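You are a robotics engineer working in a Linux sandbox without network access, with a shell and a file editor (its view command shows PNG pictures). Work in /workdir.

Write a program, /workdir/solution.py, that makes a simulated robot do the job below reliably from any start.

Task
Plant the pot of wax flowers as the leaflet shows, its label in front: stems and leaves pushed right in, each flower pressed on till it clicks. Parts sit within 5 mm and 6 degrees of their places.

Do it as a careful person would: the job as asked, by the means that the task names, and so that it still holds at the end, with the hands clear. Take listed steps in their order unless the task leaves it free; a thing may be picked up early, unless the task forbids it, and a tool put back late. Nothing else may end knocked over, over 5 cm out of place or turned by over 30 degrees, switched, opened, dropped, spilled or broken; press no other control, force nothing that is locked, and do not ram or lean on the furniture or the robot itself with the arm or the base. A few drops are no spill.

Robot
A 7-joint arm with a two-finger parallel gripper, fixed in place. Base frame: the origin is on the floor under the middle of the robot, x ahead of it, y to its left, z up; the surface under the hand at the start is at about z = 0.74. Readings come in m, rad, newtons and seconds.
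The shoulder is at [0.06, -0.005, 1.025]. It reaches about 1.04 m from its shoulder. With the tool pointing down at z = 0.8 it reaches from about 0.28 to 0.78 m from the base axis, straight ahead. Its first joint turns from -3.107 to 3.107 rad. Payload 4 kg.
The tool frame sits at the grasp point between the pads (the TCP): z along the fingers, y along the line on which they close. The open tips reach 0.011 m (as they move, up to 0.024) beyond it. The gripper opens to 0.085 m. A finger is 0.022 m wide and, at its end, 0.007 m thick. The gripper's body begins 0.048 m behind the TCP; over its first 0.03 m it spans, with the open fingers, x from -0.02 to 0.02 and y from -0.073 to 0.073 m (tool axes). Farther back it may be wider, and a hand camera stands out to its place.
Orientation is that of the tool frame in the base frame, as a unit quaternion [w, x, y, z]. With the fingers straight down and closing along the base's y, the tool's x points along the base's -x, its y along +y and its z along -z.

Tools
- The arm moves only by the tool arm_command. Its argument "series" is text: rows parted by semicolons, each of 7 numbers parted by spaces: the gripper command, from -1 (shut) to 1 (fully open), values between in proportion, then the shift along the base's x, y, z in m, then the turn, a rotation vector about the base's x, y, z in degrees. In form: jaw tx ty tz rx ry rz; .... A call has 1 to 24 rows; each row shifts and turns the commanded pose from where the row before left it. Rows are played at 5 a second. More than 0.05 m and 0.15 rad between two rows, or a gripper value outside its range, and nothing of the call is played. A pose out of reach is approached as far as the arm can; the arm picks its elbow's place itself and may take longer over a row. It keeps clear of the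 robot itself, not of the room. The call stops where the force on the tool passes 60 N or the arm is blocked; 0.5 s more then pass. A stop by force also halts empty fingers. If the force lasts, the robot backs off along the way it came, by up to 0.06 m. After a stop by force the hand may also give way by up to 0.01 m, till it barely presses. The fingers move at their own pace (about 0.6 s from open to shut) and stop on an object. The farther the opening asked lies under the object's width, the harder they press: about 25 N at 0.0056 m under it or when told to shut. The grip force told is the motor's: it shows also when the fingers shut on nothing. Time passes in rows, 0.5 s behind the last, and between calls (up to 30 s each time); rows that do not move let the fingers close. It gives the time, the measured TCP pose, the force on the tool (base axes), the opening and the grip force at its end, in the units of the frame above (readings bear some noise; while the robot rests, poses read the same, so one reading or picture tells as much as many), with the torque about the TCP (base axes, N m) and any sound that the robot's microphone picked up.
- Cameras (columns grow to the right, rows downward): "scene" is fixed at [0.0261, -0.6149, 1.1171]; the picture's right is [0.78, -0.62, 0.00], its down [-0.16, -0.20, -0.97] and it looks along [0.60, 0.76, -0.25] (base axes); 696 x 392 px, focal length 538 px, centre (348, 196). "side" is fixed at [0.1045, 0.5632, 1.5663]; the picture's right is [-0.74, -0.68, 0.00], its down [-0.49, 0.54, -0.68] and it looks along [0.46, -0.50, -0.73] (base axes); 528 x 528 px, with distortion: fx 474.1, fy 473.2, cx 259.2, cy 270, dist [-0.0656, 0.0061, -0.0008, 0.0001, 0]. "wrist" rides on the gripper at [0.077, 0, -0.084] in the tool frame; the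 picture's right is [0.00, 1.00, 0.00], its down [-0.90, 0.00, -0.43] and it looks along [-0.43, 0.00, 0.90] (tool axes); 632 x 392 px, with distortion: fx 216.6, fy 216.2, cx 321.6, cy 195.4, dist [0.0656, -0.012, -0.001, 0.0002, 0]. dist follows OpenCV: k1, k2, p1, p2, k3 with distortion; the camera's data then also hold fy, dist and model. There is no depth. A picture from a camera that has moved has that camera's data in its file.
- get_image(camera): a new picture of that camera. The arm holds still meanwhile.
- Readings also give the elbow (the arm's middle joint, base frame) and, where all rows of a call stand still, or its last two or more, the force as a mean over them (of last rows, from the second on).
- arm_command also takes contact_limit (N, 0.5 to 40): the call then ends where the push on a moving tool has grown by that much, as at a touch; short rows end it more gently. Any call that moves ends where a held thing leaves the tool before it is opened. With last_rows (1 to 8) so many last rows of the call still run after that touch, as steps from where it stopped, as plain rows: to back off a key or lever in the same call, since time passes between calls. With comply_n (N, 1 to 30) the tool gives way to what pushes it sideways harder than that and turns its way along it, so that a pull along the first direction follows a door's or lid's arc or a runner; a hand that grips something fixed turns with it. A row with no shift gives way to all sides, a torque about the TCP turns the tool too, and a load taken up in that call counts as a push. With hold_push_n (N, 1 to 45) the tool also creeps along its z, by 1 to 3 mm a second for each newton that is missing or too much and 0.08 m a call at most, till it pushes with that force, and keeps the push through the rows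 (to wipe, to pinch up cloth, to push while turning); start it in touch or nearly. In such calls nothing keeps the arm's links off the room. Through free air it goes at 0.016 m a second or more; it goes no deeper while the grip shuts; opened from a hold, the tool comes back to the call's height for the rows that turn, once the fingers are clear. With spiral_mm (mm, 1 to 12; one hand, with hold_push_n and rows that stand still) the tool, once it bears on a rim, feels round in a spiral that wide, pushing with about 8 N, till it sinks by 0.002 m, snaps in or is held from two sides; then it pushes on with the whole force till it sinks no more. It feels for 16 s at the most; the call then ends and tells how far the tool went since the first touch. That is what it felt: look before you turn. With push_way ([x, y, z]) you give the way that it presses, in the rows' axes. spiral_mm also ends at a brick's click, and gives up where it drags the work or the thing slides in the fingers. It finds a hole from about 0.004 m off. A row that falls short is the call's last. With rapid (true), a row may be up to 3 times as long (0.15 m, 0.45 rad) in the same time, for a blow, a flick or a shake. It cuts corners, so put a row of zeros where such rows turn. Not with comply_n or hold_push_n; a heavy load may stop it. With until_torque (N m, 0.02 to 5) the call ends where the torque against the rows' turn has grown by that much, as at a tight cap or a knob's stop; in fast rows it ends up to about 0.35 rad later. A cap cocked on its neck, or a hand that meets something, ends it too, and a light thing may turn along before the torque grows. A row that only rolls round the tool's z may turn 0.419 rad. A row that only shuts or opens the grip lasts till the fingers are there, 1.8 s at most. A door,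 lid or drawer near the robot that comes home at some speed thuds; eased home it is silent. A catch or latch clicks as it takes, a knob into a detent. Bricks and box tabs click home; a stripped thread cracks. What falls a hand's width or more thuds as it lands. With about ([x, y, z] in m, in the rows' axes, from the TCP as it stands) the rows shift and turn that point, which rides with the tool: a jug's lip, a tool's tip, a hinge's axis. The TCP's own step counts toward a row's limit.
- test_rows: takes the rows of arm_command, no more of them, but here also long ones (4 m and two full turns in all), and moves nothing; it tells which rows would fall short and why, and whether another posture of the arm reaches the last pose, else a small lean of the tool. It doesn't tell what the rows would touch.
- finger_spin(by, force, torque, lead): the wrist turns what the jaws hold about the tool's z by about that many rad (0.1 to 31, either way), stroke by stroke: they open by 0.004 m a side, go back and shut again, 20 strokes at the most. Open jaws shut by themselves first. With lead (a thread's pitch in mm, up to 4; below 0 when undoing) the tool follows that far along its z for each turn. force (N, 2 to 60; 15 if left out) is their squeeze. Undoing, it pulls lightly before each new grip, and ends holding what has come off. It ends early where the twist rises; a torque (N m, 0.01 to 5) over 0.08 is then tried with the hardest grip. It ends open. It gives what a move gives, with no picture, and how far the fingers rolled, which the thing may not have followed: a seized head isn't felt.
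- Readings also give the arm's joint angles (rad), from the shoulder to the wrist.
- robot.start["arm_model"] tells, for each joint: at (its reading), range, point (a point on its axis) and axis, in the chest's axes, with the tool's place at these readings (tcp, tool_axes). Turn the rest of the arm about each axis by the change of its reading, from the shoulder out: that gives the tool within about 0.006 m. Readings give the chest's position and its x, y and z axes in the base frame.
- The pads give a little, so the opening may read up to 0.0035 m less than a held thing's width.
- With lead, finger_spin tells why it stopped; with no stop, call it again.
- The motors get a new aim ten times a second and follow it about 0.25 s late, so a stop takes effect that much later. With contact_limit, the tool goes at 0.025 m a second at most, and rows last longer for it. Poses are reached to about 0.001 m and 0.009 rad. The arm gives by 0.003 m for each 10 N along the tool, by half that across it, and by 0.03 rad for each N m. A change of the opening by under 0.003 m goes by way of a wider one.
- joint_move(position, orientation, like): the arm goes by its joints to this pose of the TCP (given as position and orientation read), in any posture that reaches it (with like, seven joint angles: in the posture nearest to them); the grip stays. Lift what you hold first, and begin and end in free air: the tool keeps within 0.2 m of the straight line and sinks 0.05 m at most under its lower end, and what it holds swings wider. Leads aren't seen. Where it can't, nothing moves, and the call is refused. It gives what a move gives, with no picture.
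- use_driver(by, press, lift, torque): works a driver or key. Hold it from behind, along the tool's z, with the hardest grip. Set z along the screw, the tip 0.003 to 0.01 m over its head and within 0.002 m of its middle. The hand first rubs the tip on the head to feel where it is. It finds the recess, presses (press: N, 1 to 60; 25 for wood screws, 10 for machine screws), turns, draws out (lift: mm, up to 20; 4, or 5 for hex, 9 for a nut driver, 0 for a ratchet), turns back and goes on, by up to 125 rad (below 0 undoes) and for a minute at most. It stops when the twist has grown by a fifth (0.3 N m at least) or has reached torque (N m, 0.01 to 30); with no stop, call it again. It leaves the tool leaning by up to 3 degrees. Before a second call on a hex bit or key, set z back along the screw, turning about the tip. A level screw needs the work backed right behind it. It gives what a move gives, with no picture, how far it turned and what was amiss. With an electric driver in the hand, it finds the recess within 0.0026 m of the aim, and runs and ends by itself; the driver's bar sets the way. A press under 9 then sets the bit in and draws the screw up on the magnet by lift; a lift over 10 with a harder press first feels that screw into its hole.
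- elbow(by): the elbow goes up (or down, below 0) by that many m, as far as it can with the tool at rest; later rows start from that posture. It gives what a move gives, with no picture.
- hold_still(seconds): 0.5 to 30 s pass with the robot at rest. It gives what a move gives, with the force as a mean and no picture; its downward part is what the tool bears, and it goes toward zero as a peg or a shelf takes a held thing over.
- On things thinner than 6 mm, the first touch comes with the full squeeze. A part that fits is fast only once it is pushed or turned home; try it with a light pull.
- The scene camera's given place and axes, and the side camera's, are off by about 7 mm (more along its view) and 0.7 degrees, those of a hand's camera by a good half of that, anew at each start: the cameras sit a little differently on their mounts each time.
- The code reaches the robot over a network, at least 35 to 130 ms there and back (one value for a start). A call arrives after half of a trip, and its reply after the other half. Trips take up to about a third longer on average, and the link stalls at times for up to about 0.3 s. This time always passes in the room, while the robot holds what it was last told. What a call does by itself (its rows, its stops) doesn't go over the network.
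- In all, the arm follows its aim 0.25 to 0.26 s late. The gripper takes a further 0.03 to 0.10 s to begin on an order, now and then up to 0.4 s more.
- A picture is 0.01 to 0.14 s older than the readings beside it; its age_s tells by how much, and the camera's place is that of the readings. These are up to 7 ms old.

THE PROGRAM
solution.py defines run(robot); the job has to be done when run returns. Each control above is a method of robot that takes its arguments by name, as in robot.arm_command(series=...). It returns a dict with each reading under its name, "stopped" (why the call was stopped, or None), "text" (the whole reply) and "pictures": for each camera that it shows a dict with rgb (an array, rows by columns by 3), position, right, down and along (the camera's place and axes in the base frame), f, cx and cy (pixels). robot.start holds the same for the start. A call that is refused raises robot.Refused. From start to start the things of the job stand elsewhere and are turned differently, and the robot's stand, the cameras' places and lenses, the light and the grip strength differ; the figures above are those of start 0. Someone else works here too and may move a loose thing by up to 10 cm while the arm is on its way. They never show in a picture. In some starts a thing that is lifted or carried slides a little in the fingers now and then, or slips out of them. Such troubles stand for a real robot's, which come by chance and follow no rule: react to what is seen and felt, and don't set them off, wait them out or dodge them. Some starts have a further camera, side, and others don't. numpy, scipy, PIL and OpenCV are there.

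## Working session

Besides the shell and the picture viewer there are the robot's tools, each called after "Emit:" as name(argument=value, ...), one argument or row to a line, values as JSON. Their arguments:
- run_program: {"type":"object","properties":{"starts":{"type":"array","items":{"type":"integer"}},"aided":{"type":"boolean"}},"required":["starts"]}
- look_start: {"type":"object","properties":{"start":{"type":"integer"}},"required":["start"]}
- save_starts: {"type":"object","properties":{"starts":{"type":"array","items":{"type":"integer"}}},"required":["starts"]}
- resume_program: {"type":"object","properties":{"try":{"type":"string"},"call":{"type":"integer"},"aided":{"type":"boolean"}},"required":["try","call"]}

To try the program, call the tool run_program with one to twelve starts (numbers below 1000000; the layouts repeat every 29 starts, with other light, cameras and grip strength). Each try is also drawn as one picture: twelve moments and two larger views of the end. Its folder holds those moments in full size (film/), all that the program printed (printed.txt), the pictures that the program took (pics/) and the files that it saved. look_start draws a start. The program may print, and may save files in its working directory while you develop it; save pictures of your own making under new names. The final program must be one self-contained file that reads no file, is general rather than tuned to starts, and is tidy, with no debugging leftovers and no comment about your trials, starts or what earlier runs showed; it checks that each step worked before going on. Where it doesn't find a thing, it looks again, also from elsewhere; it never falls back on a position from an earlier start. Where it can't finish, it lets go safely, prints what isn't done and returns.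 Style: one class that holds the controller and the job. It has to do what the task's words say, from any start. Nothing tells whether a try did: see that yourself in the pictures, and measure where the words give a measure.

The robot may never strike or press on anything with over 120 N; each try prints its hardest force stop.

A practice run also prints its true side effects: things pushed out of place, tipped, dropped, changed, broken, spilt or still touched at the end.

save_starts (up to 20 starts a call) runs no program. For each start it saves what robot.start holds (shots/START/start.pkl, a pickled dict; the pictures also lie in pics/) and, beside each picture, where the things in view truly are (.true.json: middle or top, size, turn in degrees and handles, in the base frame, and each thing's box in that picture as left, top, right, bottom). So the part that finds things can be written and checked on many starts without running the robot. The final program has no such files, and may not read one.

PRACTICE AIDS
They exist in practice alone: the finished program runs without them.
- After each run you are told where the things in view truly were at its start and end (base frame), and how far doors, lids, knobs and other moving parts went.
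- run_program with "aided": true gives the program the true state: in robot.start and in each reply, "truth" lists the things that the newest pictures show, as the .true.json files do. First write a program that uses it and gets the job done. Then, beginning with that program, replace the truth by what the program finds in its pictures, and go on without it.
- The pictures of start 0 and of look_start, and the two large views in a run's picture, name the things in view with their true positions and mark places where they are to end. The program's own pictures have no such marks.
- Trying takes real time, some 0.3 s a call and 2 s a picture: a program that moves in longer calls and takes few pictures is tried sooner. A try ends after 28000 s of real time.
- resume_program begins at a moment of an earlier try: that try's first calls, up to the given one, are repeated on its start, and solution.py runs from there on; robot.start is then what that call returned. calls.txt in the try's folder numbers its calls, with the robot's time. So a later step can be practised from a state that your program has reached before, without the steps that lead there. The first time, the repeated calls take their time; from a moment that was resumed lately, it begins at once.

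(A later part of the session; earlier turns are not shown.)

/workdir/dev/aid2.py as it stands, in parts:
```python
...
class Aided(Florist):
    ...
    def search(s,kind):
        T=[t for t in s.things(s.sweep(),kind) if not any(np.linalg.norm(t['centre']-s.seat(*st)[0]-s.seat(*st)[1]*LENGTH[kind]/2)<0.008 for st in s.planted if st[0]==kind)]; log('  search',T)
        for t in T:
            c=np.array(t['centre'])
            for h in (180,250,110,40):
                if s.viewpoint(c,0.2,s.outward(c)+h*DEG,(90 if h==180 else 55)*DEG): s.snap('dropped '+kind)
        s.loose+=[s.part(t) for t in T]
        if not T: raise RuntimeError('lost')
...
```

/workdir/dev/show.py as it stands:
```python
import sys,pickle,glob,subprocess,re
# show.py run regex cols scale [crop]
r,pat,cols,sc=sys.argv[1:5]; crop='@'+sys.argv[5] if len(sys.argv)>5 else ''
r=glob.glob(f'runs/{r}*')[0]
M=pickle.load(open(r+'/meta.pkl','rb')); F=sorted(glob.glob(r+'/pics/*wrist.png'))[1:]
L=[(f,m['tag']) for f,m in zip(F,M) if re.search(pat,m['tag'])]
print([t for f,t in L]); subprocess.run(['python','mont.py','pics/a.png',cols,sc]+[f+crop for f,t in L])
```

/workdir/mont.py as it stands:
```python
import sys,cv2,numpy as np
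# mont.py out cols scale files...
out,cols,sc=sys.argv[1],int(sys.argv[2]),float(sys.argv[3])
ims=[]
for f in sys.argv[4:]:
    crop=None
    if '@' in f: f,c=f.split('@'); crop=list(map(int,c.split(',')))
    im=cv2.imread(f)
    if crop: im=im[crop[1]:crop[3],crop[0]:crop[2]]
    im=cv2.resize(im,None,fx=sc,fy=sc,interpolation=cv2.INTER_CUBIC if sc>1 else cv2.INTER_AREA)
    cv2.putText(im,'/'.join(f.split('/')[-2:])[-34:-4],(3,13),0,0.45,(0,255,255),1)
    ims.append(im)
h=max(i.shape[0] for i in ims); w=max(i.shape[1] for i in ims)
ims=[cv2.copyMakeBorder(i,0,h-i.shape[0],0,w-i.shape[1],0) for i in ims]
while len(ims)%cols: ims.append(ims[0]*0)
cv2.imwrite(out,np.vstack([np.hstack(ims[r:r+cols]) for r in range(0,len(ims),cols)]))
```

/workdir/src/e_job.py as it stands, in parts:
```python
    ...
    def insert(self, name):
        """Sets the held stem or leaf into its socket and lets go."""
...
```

Emit:
run_program(
  starts=[44,51,57,32],
  aided=true,
)

```text
start 44: the program ran to its end; ended at 570 s after 544 calls; force stops 0; side effects: none; picture: runs/024_start44/film.png
truly, at the start (base frame, m): clay flower pot middle [0.599, 0.103, 0.777], turned -79.0 degrees; short stem middle [0.606, 0.34, 0.789], turned -121.0 degrees; short stem middle [0.581, 0.297, 0.789], turned -121.0 degrees; medium stem middle [0.667, 0.333, 0.806], turned -121.0 degrees; medium stem middle [0.641, 0.29, 0.806], turned -121.0 degrees; long stem middle [0.694, 0.375, 0.824], turned -121.0 degrees; leaf pick middle [0.64, 0.154, 0.745], turned -130.0 degrees; leaf pick middle [0.485, 0.043, 0.745], turned -171.0 degrees; pink peony head middle [0.475, -0.13, 0.755], turned 173.0 degrees; blue blossom head middle [0.592, -0.139, 0.752], turned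 49.0 degrees; orange succulent head middle [0.645, -0.287, 0.755], turned 9.0 degrees; white daisy head middle [0.622, -0.015, 0.75], turned 33.0 degrees; red rose head middle [0.675, -0.156, 0.759], turned -115.0 degrees; stem holder middle [0.63, 0.325, 0.756], turned -121.0 degrees
truly, at the end (base frame, m): clay flower pot middle [0.6, 0.101, 0.777], turned -82.0 degrees; short stem middle [0.581, 0.076, 0.824], turned -174.0 degrees; short stem middle [0.575, 0.121, 0.824], turned -116.0 degrees; medium stem middle [0.63, 0.079, 0.841], turned -115.0 degrees; medium stem middle [0.623, 0.131, 0.841], turned -139.0 degrees; long stem middle [0.602, 0.103, 0.86], turned -109.0 degrees; leaf pick middle [0.632, 0.149, 0.745], turned -116.0 degrees; leaf pick middle [0.593, 0.156, 0.838], turned 98.0 degrees; pink peony head middle [0.563, 0.13, 0.875], turned -100.0 degrees; blue blossom head middle [0.574, 0.065, 0.872], turned 39.0 degrees; orange succulent head middle [0.635, 0.147, 0.908], turned 16.0 degrees; white daisy head middle [0.644, 0.068, 0.903], turned 11.0 degrees; red rose head middle [0.603, 0.105, 0.951], turned -115.0 degrees; stem holder middle [0.63, 0.325, 0.756], turned -121.0 degrees; flower pot leaflet middle [0.865, 0.049, 0.873], turned -91.0 degrees; florist wire pack middle [0.86, 0.5, 0.785], turned -85.0 degrees

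start 51: the program ran to its end; ended at 331 s after 298 calls; force stops 0; side effects: none; picture: runs/024_start51/film.png
truly, at the start (base frame, m): clay flower pot middle [0.565, 0.202, 0.777], turned -171.0 degrees; short stem middle [0.543, 0.392, 0.789], turned -91.0 degrees; short stem middle [0.542, 0.342, 0.789], turned -91.0 degrees; medium stem middle [0.6, 0.416, 0.806], turned -91.0 degrees; medium stem middle [0.599, 0.366, 0.806], turned -91.0 degrees; long stem middle [0.598, 0.465, 0.824], turned -91.0 degrees; leaf pick middle [0.665, 0.477, 0.745], turned 143.0 degrees; leaf pick middle [0.663, 0.561, 0.745], turned 57.0 degrees; pink peony head middle [0.593, -0.125, 0.755], turned -148.0 degrees; blue blossom head middle [0.57, 0.043, 0.752], turned 9.0 degrees; orange succulent head middle [0.441, 0.008, 0.755], turned -120.0 degrees; white daisy head middle [0.663, 0.038, 0.75], turned 89.0 degrees; red rose head middle [0.51, -0.172, 0.759], turned -86.0 degrees; stem holder middle [0.571, 0.391, 0.756], turned -91.0 degrees
truly, at the end (base frame, m): clay flower pot middle [0.57, 0.202, 0.777], turned -65.0 degrees; short stem middle [0.559, 0.172, 0.824], turned -164.0 degrees; short stem middle [0.54, 0.214, 0.824], turned -35.0 degrees; medium stem middle [0.605, 0.19, 0.841], turned -100.0 degrees; medium stem middle [0.583, 0.237, 0.841], turned -99.0 degrees; long stem middle [0.569, 0.204, 0.86], turned -130.0 degrees; leaf pick middle [0.665, 0.477, 0.745], turned 143.0 degrees; leaf pick middle [0.663, 0.561, 0.745], turned 57.0 degrees; pink peony head middle [0.629, 0.019, 0.754], turned -162.0 degrees; blue blossom head middle [0.555, 0.159, 0.872], turned 8.0 degrees; orange succulent head middle [0.441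, 0.008, 0.755], turned -120.0 degrees; white daisy head middle [0.663, 0.038, 0.75], turned 89.0 degrees; red rose head middle [0.51, -0.172, 0.759], turned -86.0 degrees; flower pot leaflet middle [0.826, 0.253, 0.873], turned -84.0 degrees; dried moss pack middle [0.86, -0.23, 0.785], turned -95.0 degrees; stem holder middle [0.571, 0.391, 0.756], turned -91.0 degrees

start 57: the program ran to its end; ended at 1315 s after 1231 calls; force stops 0; side effects: posy leaf is still touched; picture: runs/024_start57/film.png
truly, at the start (base frame, m): clay flower pot middle [0.68, 0.104, 0.777], turned -179.0 degrees; short stem middle [0.503, 0.289, 0.789], turned -86.0 degrees; short stem middle [0.506, 0.239, 0.789], turned -86.0 degrees; medium stem middle [0.557, 0.317, 0.806], turned -86.0 degrees; medium stem middle [0.56, 0.267, 0.806], turned -86.0 degrees; long stem middle [0.556, 0.368, 0.824], turned -86.0 degrees; leaf pick middle [0.43, 0.309, 0.745], turned 159.0 degrees; leaf pick middle [0.697, 0.504, 0.745], turned -126.0 degrees; pink peony head middle [0.527, 0.001, 0.755], turned -104.0 degrees; blue blossom head middle [0.5, 0.132, 0.752], turned -19.0 degrees; orange succulent head middle [0.615, -0.238, 0.755], turned -109.0 degrees; white daisy head middle [0.404, -0.037, 0.75], turned 113.0 degrees; red rose head middle [0.803, -0.149, 0.759], turned -97.0 degrees
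truly, at the end (base frame, m): clay flower pot middle [0.685, 0.106, 0.777], turned -76.0 degrees; short stem middle [0.668, 0.078, 0.824], turned 160.0 degrees; short stem middle [0.657, 0.122, 0.824], turned -89.0 degrees; medium stem middle [0.716, 0.087, 0.841], turned -88.0 degrees; medium stem middle [0.704, 0.138, 0.841], turned -42.0 degrees; long stem middle [0.686, 0.107, 0.86], turned -96.0 degrees; leaf pick middle [0.705, 0.033, 0.934], turned 173.0 degrees; leaf pick middle [0.671, 0.159, 0.838], turned 104.0 degrees; pink peony head middle [0.644, 0.13, 0.875], turned -37.0 degrees; blue blossom head middle [0.661, 0.066, 0.871], turned -52.0 degrees; orange succulent head middle [0.714, 0.154, 0.908], turned 72.0 degrees; white daisy head middle [0.732, 0.077, 0.903], turned -170.0 degrees; red rose head middle [0.69, 0.108, 0.951], turned -57.0 degrees; flower pot leaflet middle [0.866, 0.149, 0.873], turned -94.0 degrees; stem holder middle [0.531, 0.291, 0.756], turned -86.0 degrees; dried moss pack middle [0.91, -0.33, 0.785], turned -95.0 degrees

start 32: the program ran to its end; ended at 816 s after 696 calls; force stops 0; side effects: none; picture: runs/024_start32/film.png
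truly, at the start (base frame, m): clay flower pot middle [0.622, 0.03, 0.777], turned -100.0 degrees; short stem middle [0.582, 0.345, 0.789], turned -90.0 degrees; short stem middle [0.582, 0.295, 0.789], turned -90.0 degrees; medium stem middle [0.638, 0.37, 0.806], turned -90.0 degrees; medium stem middle [0.638, 0.32, 0.806], turned -90.0 degrees; long stem middle [0.64, 0.421, 0.824], turned -90.0 degrees; leaf pick middle [0.706, 0.248, 0.745], turned 150.0 degrees; leaf pick middle [0.478, 0.326, 0.745], turned 155.0 degrees; pink peony head middle [0.622, -0.151, 0.755], turned -119.0 degrees; blue blossom head middle [0.751, -0.169, 0.752], turned -106.0 degrees; orange succulent head middle [0.338, -0.142, 0.755], turned 102.0 degrees; white daisy head middle [0.709, 0.193, 0.75], turned -44.0 degrees; red rose head middle [0.661, -0.258, 0.759], turned -166.0 degrees
truly, at the end (base frame, m): clay flower pot middle [0.626, 0.03, 0.777], turned -89.0 degrees; short stem middle [0.603, 0.007, 0.824], turned -179.0 degrees; short stem middle [0.603, 0.053, 0.824], turned -71.0 degrees; medium stem middle [0.652, 0.004, 0.841], turned -101.0 degrees; medium stem middle [0.652, 0.057, 0.841], turned -122.0 degrees; long stem middle [0.627, 0.032, 0.86], turned -110.0 degrees; leaf pick middle [0.625, 0.085, 0.838], turned 89.0 degrees; leaf pick middle [0.627, -0.025, 0.838], turned 92.0 degrees; pink peony head middle [0.592, 0.063, 0.875], turned -55.0 degrees; blue blossom head middle [0.594, -0.003, 0.871], turned -75.0 degrees; orange succulent head middle [0.665, 0.071, 0.908], turned 33.0 degrees; white daisy head middle [0.666, -0.008, 0.903], turned -65.0 degrees; red rose head middle [0.628, 0.034, 0.951], turned -136.0 degrees; flower pot leaflet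 middle [0.869, 0.11, 0.873], turned -90.0 degrees; dried moss pack middle [0.86, -0.33, 0.785], turned -95.0 degrees
```

```bash
cd /workdir; grep -v "^    \(hold\|gripped\|inside\|lifted\)" runs/024_start32/log.txt | cut -c1-150 | sed -n '1,22p'; echo ...; grep -v "^    \(hold\|gripped\|inside\|lifted\)" runs/024_start32/log.txt | cut -c1-150 | sed -n '/^leaf/,$p' | head -60
```

```text
12 parts 1096
  !! POT MOVED cal [0.004 0.    0.   ] -2.5270014889972288
pot [0.626  0.03   0.8125] err 1.7437049762234833
long stem t 51.9 lean 20 at 0.143 skew 0 room 43.1 cost 0.0 [ 0.51  0.91  0.    0.72 -0.29  1.31 -2.17]
  fit centre room 60.0 cost 0.0 [-0.13  0.54  0.    1.3  -0.35  1.19 -1.82] spin -119
  press 3 [ 0.6  0.7 34.2] [ 0.1 -0.5 -0.5] [-0.8, 0.4, 0.3] True
  press 8 [ 0.1 -0.5 -0.5] [-0.3 -0.4 -0.6] [0.2, 0.5, 0.1] True
   placed [ 0.   0.  -0.5] tilt 0 yaw -21 90.0 w 0.0224
medium stem t 90.0 lean 10 at 0.108 skew 0 room 32.4 cost 0.0 [ 0.43  0.89  0.    0.83 -0.16  1.36 -1.94]
  fit back left room 20.4 cost 0.0 [ 0.13  0.9   0.    0.68  0.01  1.65 -2.18] spin -119
  press 3 [-0.5  0.3 35.3] [-0.4  0.9 -0.9] [-0.3, 0.1, 0.1] True
  press 8 [-0.4  0.9 -0.9] [-0.8  0.  -1. ] [0.3, -0.4, 0.8] True
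   placed [ 2.3  0.1 -0.6] tilt 16 yaw -31 128.7 w 0.0222
medium stem t 128.7 lean 20 at 0.108 skew 0 room 36.3 cost 0.0 [ 0.42  0.9   0.    0.86 -0.34  1.26 -1.87]
  fit back right room 18.2 cost 0.2 [-0.26  1.01  0.    0.6  -0.47  1.77 -1.53] spin -99
  press 3 [-0.3 -0.  34.8] [-1.2  0.7 -1.5] [0.4, -0.5, 0.8] True
  press 8 [-1.2  0.7 -1.5] [-0.8  0.4 -1.5] [1.0, -1.5, 0.8] True
   placed [ 1.6 -0.6 -0.7] tilt 16 yaw -13 168.6 w 0.0221
short stem t 168.6 lean 0 at 0.073 skew 0 room 20.7 cost 0.0 [ 0.51  0.8   0.    1.1  -0.    1.24 -1.35]
  fit front left room 21.4 cost 0.0 [ 0.26  0.52  0.    1.56  0.26  0.95 -0.9 ] spin -30
  press 3 [ 0.6 -0.6 35.2] [ 0.4  0.2 -0.4] [-0.2, 1.2, 0.2] True
  press 8 [ 0.4  0.2 -0.4] [-0.9 -0.5 -0.5] [0.3, 0.5, -0.1] True
...
leaf t 521.9 lean 90 at 0.058 skew 0 room 12.4 cost 0.6 [ 0.37  1.13  0.    0.61 -0.    1.4  -2.46]
   !! SLID gripped 537.6 [-5.  -0.1  0.1] dtilt -1.0 w 0.0059 
   !! SLID lifted 539.4 [-4.8  0.3  0.3] dtilt -1.0 w 0.0059 
  set down [0.5696 0.2072 0.745 ] [-0.9263 -0.3769 -0.    ]
leaf t 557.6 lean 50 at 0.058 skew 0 room 29.5 cost 0.7 [ 0.39  0.55  0.    2.38 -0.   -0.48 -0.  ]
  !! MOVED leaf 564.9 [-0.0039 -0.0021  0.    ] [-0.9272 -0.3746  0.    ] [-0.9263 -0.3769 -0.    ]
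  fit left room 11.1 cost 2.2 [ 0.73  1.18  0.    1.06 -2.07 -1.73 -2.2 ] spin 107
  press 3 [ 0.5  0.5 20.6] [-0.7  0.2 -1.7] [0.7, 0.6, -0.6] False
   released [ 1.6 -1.   5.4] tilt 26 yaw 55 603.8 w 0.0141
   pinched left 1.240423087280051
   pinched [ 0.1  1.1 -0.8] tilt 24 yaw -73 619.4 w 0.007
   pushed left 0.009650819397044999
   pushed [-0.3  0.1  0.1] tilt 24 yaw -1 624.0 w 0.007
   blade [ 1.   0.  -0.4] tilt 26 yaw -2 626.6 w 0.018
   placed [ 1.   0.  -0.4] tilt 26 yaw -2 626.6 w 0.018
leaf t 626.6 lean 90 at 0.058 skew 0 room 38.1 cost 0.0 [ 0.66  0.73  0.    1.5  -0.    0.92 -2.67]
  set down [0.4983 0.4051 0.745 ] [-0.7343 -0.6789 -0.    ]
   667.1 ['heard: thud'] [0.7, -0.1, -0.7]
leaf t 668.8 lean 45 at 0.058 skew 0 room 26.4 cost 0.3 [ 0.75  0.63  0.    2.31 -0.   -0.57 -0.  ]
  !! MOVED leaf 677.2 [0.0195 0.0124 0.    ] [-0.7431 -0.6691  0.    ] [-0.7343 -0.6789 -0.    ]
leaf, right: moved
   setback moved
leaf t 678.8 lean 45 at 0.058 skew 0 room 26.4 cost 0.0 [ 0.75  0.64  0.    2.23 -0.02 -0.52  0.01]
   693.1 ['heard: thud'] [0.4, -0.1, 1.0]
leaf, right: the leaf is not in the hand
   setback the leaf is not in the hand
  !! stop 693.9 stopped in row 1: the held thing left the tool; the commanded pose is now the measured one
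  search [{'name': 'leaf pick', 'centre': [0.494, 0.4, 0.745], 'size': [0.032, 0.01, 0.118], 'yaw': -45.0, 'tilt': 90, 'foot_top_z': [0.74, 0.75]}]
leaf t 737.2 lean 40 at 0.058 skew 0 room 23.2 cost 0.0 [ 0.72  0.71  0.    2.2   0.09 -0.64 -0.03]
  fit right room 11.9 cost 2.0 [-0.59  1.11  0.    1.04  2.19 -1.68  2.21] spin -100
  press 3 [-0.7 -0.6 20.2] [-0.3 -0.1  9.9] [0.6, 0.0, 0.0] True
  press 5 [-0.3 -0.1  9.9] [ 0.1 -0.3  0.2] [-0.2, 0.0, -0.5] False
   released [1.3 1.  8.6] tilt 27 yaw -78 788.7 w 0.0141
   pinched right -1.3841481978367578
   pinched [0.2 1.  3.7] tilt 25 yaw 82 804.5 w 0.0096
   pushed right -0.004852046446668997
   pushed [ 1.   0.  -0.4] tilt 26 yaw 1 809.5 w 0.0096
   blade [ 1.   0.  -0.4] tilt 26 yaw 1 812.1 w 0.0183
   placed [ 1.   0.  -0.4] tilt 26 yaw 1 812.1 w 0.0183
done 815.9
```

```bash
cd /workdir && f() { grep -v "^    \(hold\|gripped\|inside\)" runs/024_start$1/log.txt | cut -c1-150; }; echo == 44; f 44 | head -12; f 44 | tail -12 | grep -v "^  File\|^    ~\|^    self\|^    s"; echo == 51; f 51 | sed -n '/^pink/,$p' | grep -v "^  File\|^    ~\|^    self\|^    s" | cut -c1-200; echo == 57;  f 57 | sed -n '/^red/,$p' | grep -v "setback\|top off" | head -75
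```

```text
== 44
12 parts 1080
leaf t 36.1 lean 105 at 0.012 skew 40 room 4.0 cost 5.0 [ 0.17  1.23  0.    0.42 -0.05  1.75 -0.18]
leaf: the leaf is not in the hand
  !! POT MOVED cal [0.0085 0.0048 0.    ] -2.0
pot [0.582  0.077  0.8125] err -1.4634005124545268
leaf t 74.6 lean 90 at 0.093 skew -40 room 11.8 cost 2.2 [ 0.31  0.83  0.    1.27  0.    1.04 -1.7 ]
  !! MOVED leaf 79.6 [-0.0002  0.0071  0.    ] [-0.8988  0.4384  0.    ] [-0.766   0.6428  0.    ]
leaf: moved
leaf t 79.6 lean 105 at 0.026 skew -20 room 18.8 cost 1.1 [-0.17  0.55  0.    1.9  -0.4   0.72 -1.29]
    lifted 97.7 [ 0.9 -0.   0.4] dtilt 1.4 w 0.0063 
  set down [ 0.6134 -0.2601  0.745 ] [-0.9051  0.4253 -0.    ]
pot [0.6    0.101  0.8125] err 1.5552090969489725
leaf, right: the leaf is out of the hand's reach
   setback the leaf is out of the hand's reach
leaf, right: the leaf is out of the hand's reach
   setback the leaf is out of the hand's reach
Traceback (most recent call last):
<run_path>.Setback: the leaf could not be fitted

== 51
pink head t 271.2 lean 0 at 0.019 skew 0 room 52.0 cost 0.0 [-0.23  0.75  0.    1.42 -0.    0.97  0.96]
    lifted 286.6 [ 0.8 -0.2  0.3] dtilt 0.9 w 0.0447 
  !! stop 289.3 the held thing left the tool; the commanded pose is now the measured one
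   289.3 ['heard: thud'] [0.1, -0.4, -0.3]
pink head, front left: the pink head is not in the hand
   setback the pink head is not in the hand
  search [{'name': 'pink peony head', 'centre': [0.629, 0.019, 0.754], 'size': [0.046, 0.045, 0.03], 'yaw': -162.0, 'tilt': 143, 'foot_top_z': [0.725,
  ODD POSE {'name': 'pink peony head', 'centre': [0.629, 0.019, 0.754], 'size': [0.046, 0.045, 0.03], 'yaw': -162.0, 'tilt': 143, 'foot_top_z': [0.725
Traceback (most recent call last):
RuntimeError: odd pose

== 57
red head t 487.1 lean 20 at 0.024 skew 0 room 33.8 cost 0.0 [-0.29  1.06  0.    0.8  -0.25  1.02 -2.37]
    lifted 505.6 [ 1.5 -0.4  1.3] dtilt 0.8 w 0.0409 
  fit centre room 26.7 cost 0.0 [ 0.02  0.67  0.    1.03 -0.32  1.28 -2.01] spin -132
   514.9 ['heard: snap'] [-1.2, -0.5, 0.6]
  press 4 [ 0.6 -0.4 13. ] [0.3 0.6 0.5] [-1.2, -0.5, 0.6] True
   placed [-1.   4.4 -1. ] tilt 2 yaw 19 518.0 w 0.0543
leaf t 518.0 lean 120 at 0.058 skew 0 room 22.5 cost 0.4 [ 0.47  0.52  0.    2.16 -1.4   0.35 -1.09]
    lifted 536.8 [-0.3 -0.2  0.2] dtilt -0.0 w 0.0061 
  set down [0.434  0.4243 0.745 ] [-0.6613 -0.7501 -0.    ]
leaf t 551.6 lean 60 at 0.058 skew 40 room 34.8 cost 1.2 [ 0.8   1.15  0.    0.7   0.43  0.93 -0.93]
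  !! MOVED leaf 567.4 [-0.003 -0.003  0.   ] [-0.809   0.5878  0.    ] [-0.809   0.5878  0.    ]
   !! SLID gripped 568.7 [-1.4  0.5  3. ] dtilt -2.1 w 0.0056 
   !! SLID lifted 570.3 [-1.3  0.5  3.9] dtilt -1.9 w 0.0056 
  set down [0.7177 0.3316 0.745 ] [-0.893  -0.4501 -0.    ]
leaf t 582.1 lean 45 at 0.058 skew 0 room 12.4 cost 1.2 [ 0.47  0.76  0.    1.84  0.   -0.25 -0.  ]
    lifted 595.2 [-0.3 -0.2 -0.1] dtilt 0.0 w 0.0062 
  fit left room 12.7 cost 2.0 [ 0.78  1.21  0.    0.89 -2.06 -1.66 -2.07] spin 104
  press 3 [ 0.2 -0.8 19.9] [-0.4  0.  -0.7] [-0.5, -0.7, -0.1] False
   released [2.1 0.5 8.9] tilt 28 yaw -80 621.1 w 0.0141
   pinched left 1.308256607329472
   pinched [ 0.7 -0.9  6.1] tilt 26 yaw -76 638.0 w 0.0097
   pushed left -0.0021395262274892784
   pushed [1.8 0.  4.4] tilt 27 yaw 0 642.6 w 0.0097
   blade [ 0.8  0.8 -0.5] tilt 26 yaw 13 645.0 w 0.0182
   pinched left -0.20626192184954917
   pinched [ 0.8  0.8 -0.5] tilt 26 yaw 13 657.0 w 0.0096
   pushed left 0.0005161442261255931
   pushed [ 0.8  0.8 -0.5] tilt 26 yaw 0 659.4 w 0.0096
   blade [ 0.8  0.8 -0.5] tilt 26 yaw 0 661.8 w 0.0177
   placed [ 0.8  0.8 -0.5] tilt 26 yaw 0 661.8 w 0.0177
leaf t 661.8 lean 50 at 0.058 skew 0 room 29.5 cost 0.5 [ 0.85  0.56  0.    2.33  0.   -0.44 -0.  ]
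    lifted 686.7 [-0.1  0.6 -0.6] dtilt 0.1 w 0.0058 
   !! SLID hold 697.5 [-0.8 -0.6 -0.7] dtilt 128.8 w 0.0058 
  fit right room 9.8 cost 2.6 [-0.45  1.29  0.    0.77  2.   -1.73  1.96] spin -112
   !! SLID hold 702.0 [-0.4 -0.3 -0.5] dtilt 127.8 w 0.0058 
   !! SLID hold 705.5 [-0.3 -0.3 -0.6] dtilt 127.7 w 0.0058 
  press 3 [-0.2  0.6 20.9] [ 0.4 -0.7 12.4] [-1.6, -0.6, 0.9] True
  press 5 [ 0.4 -0.7 12.4] [ 0.1 -0.7 12.3] [-1.1, -0.9, 0.3] True
   !! SLID hold 712.5 [-0.8 -0.2 -0.4] dtilt 128.0 w 0.0058 
   !! SLID hold 713.4 [-0.9 -0.2 -0.1] dtilt 127.8 w 0.0058 
  press 3 [ 0.9  0.5 19.5] [-1.9 -0.4 11.8] [-0.1, -0.3, 0.6] True
  press 5 [-1.9 -0.4 11.8] [-1.1 -0.6 12. ] [0.3, -1.5, 1.4] True
   !! SLID hold 720.9 [-0.7 -0.4 -0.3] dtilt 129.1 w 0.0058 
   !! SLID hold 724.1 [-0.1 -0.2 -0.6] dtilt 129.1 w 0.0058 
  press 3 [ 1.4  0.5 21.1] [ 0.7  0.4 13.9] [-0.8, 0.1, 0.2] True
  press 5 [ 0.7  0.4 13.9] [ 0.6  0.3 13.8] [-0.5, -0.2, 1.0] True
   !! SLID hold 731.1 [-0.2  0.5 -0.6] dtilt 127.6 w 0.0058 
   !! SLID hold 734.4 [-0.6  0.2 -0.7] dtilt 129.1 w 0.0058 
  press 3 [-0.2 -1.1 20.4] [-0.6 -1.1 12.2] [-1.0, 0.3, 0.2] True
  press 5 [-0.6 -1.1 12.2] [-0.4 -1.1 12.2] [-1.0, 0.0, 0.5] True
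   !! SLID hold 741.8 [-1.1  0.2 -0.2] dtilt 128.7 w 0.0058 
   !! SLID hold 745.0 [-0.7  0.1 -0.7] dtilt 128.8 w 0.0058 
  press 3 [-0.2  0.1 20.4] [ 0.4  0.  13.2] [0.3, -0.3, -0.7] True
  press 5 [ 0.4  0.  13.2] [-0.6 -1.3 12. ] [0.7, -0.9, 0.4] True
   !! SLID hold 749.8 [-0.8 -0.3 -0.8] dtilt 129.1 w 0.0058 
   !! SLID hold 753.1 [-0.5 -0.3 -0.3] dtilt 129.1 w 0.0058 
  press 3 [-0.6  0.4 19.3] [ 0.5  0.  13. ] [-0.3, -0.9, 0.9] True
  press 5 [ 0.5  0.  13. ] [ 0.2 -0.1 12.9] [-0.7, -0.4, 1.0] True
leaf, right: the leaf did not find its socket
  set down [ 0.6637 -0.0609  0.745 ] [-0.9949  0.1006 -0.    ]
leaf t 781.3 lean 45 at 0.058 skew 0 room 26.4 cost 0.2 [-0.1   0.63  0.    2.27 -0.   -0.55  0.  ]
    lifted 792.6 [ 0.   0.  -0.1] dtilt -0.0 w 0.0061 
   !! SLID hold 803.4 [-0.5  0.1  0. ] dtilt 130.1 w 0.0061 
  fit right room 9.0 cost 2.6 [-0.43  1.25  0.    0.77  2.07 -1.7   1.93] spin -112
   !! SLID hold 808.0 [-0.  -0.4  0.4] dtilt 130.0 w 0.0061 
   !! SLID hold 811.4 [ 0.2 -0.   0.4] dtilt 130.1 w 0.0061 
  press 3 [ 1.3 -0.1 20.8] [ 0.6  0.3 12.7] [0.2, -0.6, 0.1] True
  press 5 [ 0.6  0.3 12.7] [ 0.4 -0.  12.6] [-0.8, -0.8, -0.1] True
   !! SLID hold 818.5 [-0.1 -0.4  0.1] dtilt 129.8 w 0.0061 
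   !! SLID hold 819.3 [-0.5  0.4  0.6] dtilt 130.4 w 0.0061 
  press 3 [-0.8 -0.7 19.5] [-0.8 -0.9 13. ] [0.3, 0.5, 0.2] True
  press 5 [-0.8 -0.9 13. ] [-0.7 -0.6 12.9] [-0.8, -0.7, 0.6] True
   !! SLID hold 826.4 [-0.3 -0.   0.2] dtilt 130.0 w 0.0061 
   !! SLID hold 829.6 [ 0.7 -0.2  1.2] dtilt 131.4 w 0.0061 
  press 3 [-0.2 -0.9 21.1] [-0.6 -1.3 14. ] [0.1, 0.5, 0.6] True
```

```bash
cd /workdir && awk '$2>89 && $2<129 {printf "%s %s; ", $2, substr($4,1,3)}' runs/024_start32/calls.txt; echo; awk '$2>640 && $2<696 {printf "%s %s; ", $2, substr($4,1,3)}' runs/024_start32/calls.txt; echo; sed -n '/^leaf t 626/,/search/p' runs/024_start32/log.txt | cut -c1-120; grep -h "press\|snap" runs/024_start{32,44}/log.txt | grep -B1 "press [4]\|press 14" | grep -v "^--" | cut -c1-100 | head -30
```

```text
90.0 arm; 90.1 get; 92.1 arm; 94.4 joi; 94.5 get; 95.6 arm; 96.4 arm; 97.2 arm; 98.0 arm; 98.2 get; 99.2 arm; 100.1 arm; 100.9 arm; 101.8 arm; 103.0 arm; 103.1 get; 104.3 arm; 104.5 get; 106.2 arm; 106.4 get; 109.1 joi; 110.3 joi; 110.4 get; 111.7 joi; 112.5 joi; 114.3 joi; 114.6 get; 115.6 arm; 116.5 arm; 117.3 arm; 118.2 arm; 118.3 get; 119.1 arm; 120.0 arm; 120.8 arm; 121.7 arm; 124.5 arm; 124.6 get; 126.0 arm; 127.0 arm; 128.7 arm; 128.8 get; 
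641.1 joi; 644.7 joi; 644.8 get; 646.0 arm; 646.9 arm; 647.7 arm; 648.5 arm; 648.7 get; 649.7 arm; 650.5 arm; 652.2 arm; 652.3 get; 653.4 arm; 653.5 get; 655.3 arm; 655.4 get; 663.9 joi; 665.0 arm; 666.1 arm; 667.1 arm; 668.8 arm; 669.8 arm; 672.3 joi; 674.8 joi; 677.2 joi; 677.3 get; 678.8 arm; 679.8 arm; 681.1 joi; 681.2 get; 682.5 arm; 683.3 arm; 684.1 arm; 684.9 arm; 685.0 get; 686.1 arm; 686.9 arm; 687.8 arm; 688.6 arm; 690.2 arm; 690.3 get; 691.4 arm; 691.5 get; 693.1 arm; 693.9 arm; 695.4 arm; 
leaf t 626.6 lean 90 at 0.058 skew 0 room 38.1 cost 0.0 [ 0.66  0.73  0.    1.5  -0.    0.92 -2.67]
    gripped 653.4 [-2.9 -0.2  0.1] dtilt -0.9 w 0.0064 
    lifted 655.3 [-2.4 -0.1  1. ] dtilt -0.9 w 0.0064 
  set down [0.4983 0.4051 0.745 ] [-0.7343 -0.6789 -0.    ]
   667.1 ['heard: thud'] [0.7, -0.1, -0.7]
leaf t 668.8 lean 45 at 0.058 skew 0 room 26.4 cost 0.3 [ 0.75  0.63  0.    2.31 -0.   -0.57 -0.  ]
  !! MOVED leaf 677.2 [0.0195 0.0124 0.    ] [-0.7431 -0.6691  0.    ] [-0.7343 -0.6789 -0.    ]
leaf, right: moved
   setback moved
leaf t 678.8 lean 45 at 0.058 skew 0 room 26.4 cost 0.0 [ 0.75  0.64  0.    2.23 -0.02 -0.52  0.01]
    gripped 691.4 [-0.2 -0.5 -0.2] dtilt 0.1 w 0.0059 
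   693.1 ['heard: thud'] [0.4, -0.1, 1.0]
leaf, right: the leaf is not in the hand
   setback the leaf is not in the hand
  !! stop 693.9 stopped in row 1: the held thing left the tool; the commanded pose is now the measured one
  search [{'name': 'leaf pick', 'centre': [0.494, 0.4, 0.745], 'size': [0.032, 0.01, 0.118], 'yaw': -45.0, 'tilt': 90, '
   281.7 ['heard: snap'] [-0.7, 1.2, 0.8]
  press 4 [ 0.4  0.  11.6] [ 0.  -0.6 -0.7] [-0.7, 1.2, 0.8] True
   313.0 ['heard: snap'] [-1.0, -1.3, 0.5]
  press 4 [-0.3 -0.3 10.5] [-1.4  0.6 -0.4] [-1.0, -1.3, 0.5] True
  press 4 [-0.1 -0.1 10.7] [0.1 1.  4.6] [0.0, -0.7, 1.2] True
   359.8 ['heard: snap'] [-0.6, 0.2, 0.3]
  press 4 [-0.6 -0.5 11. ] [-0.8 -0.2 -1. ] [-0.6, 0.2, 0.3] True
  press 4 [ 0.3 -0.3 10.5] [ 0.4 -0.2  5.8] [0.7, 0.0, 0.3] True
  press 4 [-0.3 -0.  11.5] [ 0.3  0.3 -0.4] [1.3, 1.2, 0.7] True
  press 8 [ 0.3  0.3 -0.4] [ 0.7  0.5 -0.4] [-1.0, 0.4, 1.8] True
  press 14 [ 0.7  0.5 -0.4] [ 0.4 -0.2 -0.9] [1.2, 3.3, 11.2] False
  press 4 [ 0.6  0.5 10.9] [-0.5 -0.6  5.7] [0.4, 0.6, 1.3] True
  press 4 [-0.5  0.4 11.7] [0.1 1.5 4.2] [-0.3, 0.7, 0.4] True
  press 4 [ 0.7  1.2 10.8] [ 0.5 -0.1 -0. ] [0.3, 0.0, 1.5] True
  press 8 [ 0.5 -0.1 -0. ] [ 0.5 -0.3 -0.2] [-0.9, 0.1, 1.9] True
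  press 14 [ 0.5 -0.3 -0.2] [-0.1 -0.7 -1. ] [0.0, 1.8, 10.8] False
  press 4 [ 0.8  0.6 11.1] [-0.2 -0.3  5.7] [0.6, 0.3, 0.8] True
   488.8 ['heard: snap'] [-1.1, 0.8, 0.3]
  press 4 [ 0.2  0.2 11.2] [-1.   0.1  0.3] [-1.1, 0.8, 0.3] True
   518.6 ['heard: snap'] [1.0, -0.7, 1.0]
  press 4 [-0.5 -0.1 10.9] [ 0.4 -0.4 -0.4] [1.0, -0.7, 1.0] True
   321.5 ['heard: snap'] [1.1, 0.9, 0.3]
  press 4 [-0.  -0.1 11.4] [ 0.5  0.4 -0.6] [1.1, 0.9, 0.3] True
   350.7 ['heard: snap'] [-0.6, -0.4, 1.1]
  press 4 [ 0.1 -0.1 11.4] [-0.9  1.1 -0.3] [-0.6, -0.4, 1.1] True
   383.2 ['heard: snap'] [-1.9, 1.1, 1.5]
  press 4 [ 0.7  0.6 12. ] [-0.2  0.4 -0.4] [-1.9, 1.1, 1.5] True
   412.5 ['heard: snap'] [-1.3, -1.0, 0.3]
  press 4 [ 0.   0.  10.5] [ 0.1  1.  -0.3] [-1.3, -1.0, 0.3] True
   438.4 ['heard: snap'] [1.1, 0.0, 0.3]
```

```bash
cd /workdir && sed -n '/^white/,/^red/p' runs/024_start32/log.txt | cut -c1-110; python dev/show.py 024_start32 "hold (white|orange)" 6 0.9 200,90,440,330
```

```text
white head t 316.3 lean 10 at 0.017 skew 0 room 18.0 cost 0.0 [0.37 1.01 0.   0.88 0.18 1.19 1.88]
    gripped 340.5 [-0.1  0.2 -0.3] dtilt 0.6 w 0.0464 
    lifted 342.3 [-0.3  0.4 -0.4] dtilt 0.8 w 0.0464 
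    hold 346.8 [-0.3  0.3 -0.6] dtilt -0.0 w 0.0464 
  fit back right room 26.0 cost 0.0 [-0.03  0.92  0.    0.64 -0.    1.69  1.98] spin 111
    hold 348.5 [-0.1 -0.3 -0.9] dtilt 0.2 w 0.0464 
  top off [ 1.6 -3.6 -1. ]
  press 4 [-0.1 -0.1 10.7] [0.1 1.  4.6] [0.0, -0.7, 1.2] True
    hold 354.0 [-0.3 -0.3 -1. ] dtilt 0.7 w 0.0464 
  top off [ 3.9 -1.3 -1. ]
   359.8 ['heard: snap'] [-0.6, 0.2, 0.3]
  press 4 [-0.6 -0.5 11. ] [-0.8 -0.2 -1. ] [-0.6, 0.2, 0.3] True
   placed [ 4.5  0.5 -0.6] tilt 16 yaw 24 363.1 w 0.0536
orange head t 363.1 lean 10 at 0.019 skew 0 room 49.2 cost 0.0 [-0.53  0.44  0.    2.07 -0.07  0.79 -0.25]
    gripped 383.4 [-0.9 -1.4  0.4] dtilt 0.7 w 0.0416 
    lifted 385.1 [-0.5 -1.3 -0.3] dtilt 0.7 w 0.0416 
    hold 393.7 [-1.6 -1.   0.2] dtilt 1.0 w 0.0413 
  fit back left room 23.4 cost 0.0 [ 0.13  0.91  0.    0.66  0.01  1.67 -2.18] spin -119
    hold 396.5 [-1.1 -0.4  0. ] dtilt 2.1 w 0.0413 
  top off [ 3.5  3.9 -1.4]
  press 4 [ 0.3 -0.3 10.5] [ 0.4 -0.2  5.8] [0.7, 0.0, 0.3] True
    hold 403.5 [-1.4 -0.8 -0.6] dtilt 1.6 w 0.0413 
  top off [ 1.3  3.9 -1. ]
  press 4 [-0.3 -0.  11.5] [ 0.3  0.3 -0.4] [1.3, 1.2, 0.7] True
  press 8 [ 0.3  0.3 -0.4] [ 0.7  0.5 -0.4] [-1.0, 0.4, 1.8] True
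  press 14 [ 0.7  0.5 -0.4] [ 0.4 -0.2 -0.9] [1.2, 3.3, 11.2] False
    hold 413.5 [-0.5 -0.9 -0.2] dtilt 2.5 w 0.0413 
  top off [ 3.6  1.6 -1. ]
  press 4 [ 0.6  0.5 10.9] [-0.5 -0.6  5.7] [0.4, 0.6, 1.3] True
    hold 420.2 [-1.5 -0.5 -0.1] dtilt 3.0 w 0.0413 
  top off [ 3.5  3.9 -1.4]
  press 4 [-0.5  0.4 11.7] [0.1 1.5 4.2] [-0.3, 0.7, 0.4] True
    hold 427.4 [-1.  -0.7 -1.3] dtilt 2.8 w 0.0413 
  top off [ 3.6  1.6 -1. ]
  press 4 [ 0.7  1.2 10.8] [ 0.5 -0.1 -0. ] [0.3, 0.0, 1.5] True
  press 8 [ 0.5 -0.1 -0. ] [ 0.5 -0.3 -0.2] [-0.9, 0.1, 1.9] True
  press 14 [ 0.5 -0.3 -0.2] [-0.1 -0.7 -1. ] [0.0, 1.8, 10.8] False
    hold 437.4 [-0.8 -1.2  0. ] dtilt 2.5 w 0.0413 
  top off [ 3.6  1.6 -1. ]
  press 4 [ 0.8  0.6 11.1] [-0.2 -0.3  5.7] [0.6, 0.3, 0.8] True
orange head, back left: the orange head did not click
   setback the orange head did not click
  set down [0.575 0.2   0.74 ] [0. 0. 1.]
orange head t 460.8 lean 10 at 0.019 skew 0 room 20.6 cost 0.0 [ 0.3   0.69  0.    1.57 -0.18  0.77 -2.24]
  !! MOVED orange head 464.2 [ 0.005 -0.002  0.   ] [0. 0. 1.] [0. 0. 1.]
    gripped 474.9 [ 0.2 -0.5  0.8] dtilt 2.0 w 0.0415 
    lifted 476.7 [-0.3 -1.2  0.9] dtilt 2.0 w 0.0415 
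    hold 482.5 [-0.3 -0.7 -0. ] dtilt -1.1 w 0.0415 
  fit back left room 23.7 cost 0.0 [ 0.13  0.91  0.    0.65  0.01  1.67 -2.18] spin -119
    hold 484.1 [-0.4 -1.2 -0.2] dtilt -1.0 w 0.0415 
  top off [ 3.6  1.6 -1. ]
   488.8 ['heard: snap'] [-1.1, 0.8, 0.3]
  press 4 [ 0.2  0.2 11.2] [-1.   0.1  0.3] [-1.1, 0.8, 0.3] True
   placed [ 4.6 -1.  -0.4] tilt 16 yaw -58 492.2 w 0.054
red head t 492.2 lean 0 at 0.024 skew 0 room 56.5 cost 0.0 [-0.41  1.    0.    0.87 -0.    1.27 -2.7 ]
['hold white head', 'hold white head', 'hold white head', 'hold orange head', 'hold orange head', 'hold orange head', 'hold orange head', 'hold orange head', 'hold orange head', 'hold orange head', 'hold orange head', 'hold orange head']
```

View /workdir/pics/a.png

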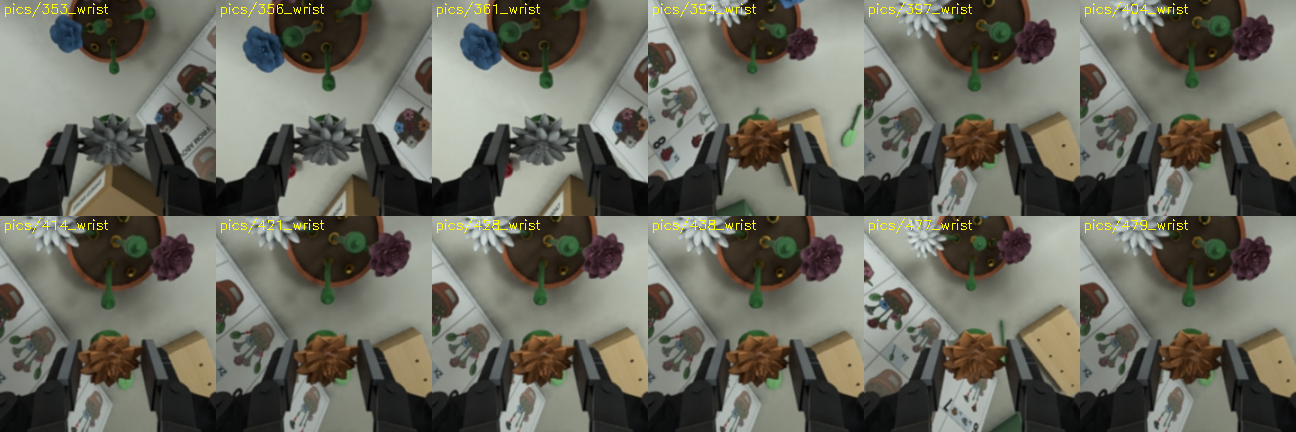

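```bash
cd /workdir && cat > dev/data.py <<'EOF'
import pickle,glob,cv2,re,numpy as np
def load(run):
    r=glob.glob(f'/workdir/runs/{run}*')[0]
    M=pickle.load(open(r+'/meta.pkl','rb')); F=sorted(glob.glob(r+'/pics/*wrist.png'),key=lambda f:int(f.split('/')[-1].split('_')[0]))[1:]
    for m,f in zip(M,F): m['file']=f; m['run']=run
    return M
def rgb(m): return cv2.imread(m['file'])[:,:,::-1].copy()
def sel(M,pat): return [m for m in M if re.search(pat,m['tag'])]
def tile(ims,cols,out='/workdir/pics/a.png'):
    h=max(i.shape[0] for i in ims); w=max(i.shape[1] for i in ims)
    ims=[cv2.copyMakeBorder(np.ascontiguousarray(i if i.ndim==3 else np.dstack([i]*3)).astype(np.uint8),0,h-i.shape[0]+2,0,w-i.shape[1]+2,0) for i in ims]
    while len(ims)%cols: ims.append(ims[0]*0)
    cv2.imwrite(out,np.vstack([np.hstack(ims[r:r+cols]) for r in range(0,len(ims),cols)])[:,:,::-1])
def crop(im,x,y,w,h,sc):
    return cv2.resize(cv2.getRectSubPix(im,(w,h),(float(x),float(y))),None,fx=sc,fy=sc,interpolation=cv2.INTER_CUBIC)
EOF
python - <<'EOF'
import sys; sys.path.insert(0,'dev'); from data import *
M=load('024_start44'); L=[]
for pat,i in (('track long',1),('track medium',4),('lifted long',0),('hold short',2),('inside medium',0),('hold leaf',2)):
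    L.append(crop(rgb(sel(M,pat)[i]),322,160,80,170,3))
for k in ('blue','pink','white','orange','red'):
    L.append(crop(rgb(sel(M,'lifted '+k)[0]),322,190,80,170,3))
L.append(crop(rgb(sel(M,'hold red')[1]),322,190,80,170,3))
tile(L,6)
EOF
```

```text
(no output)
```

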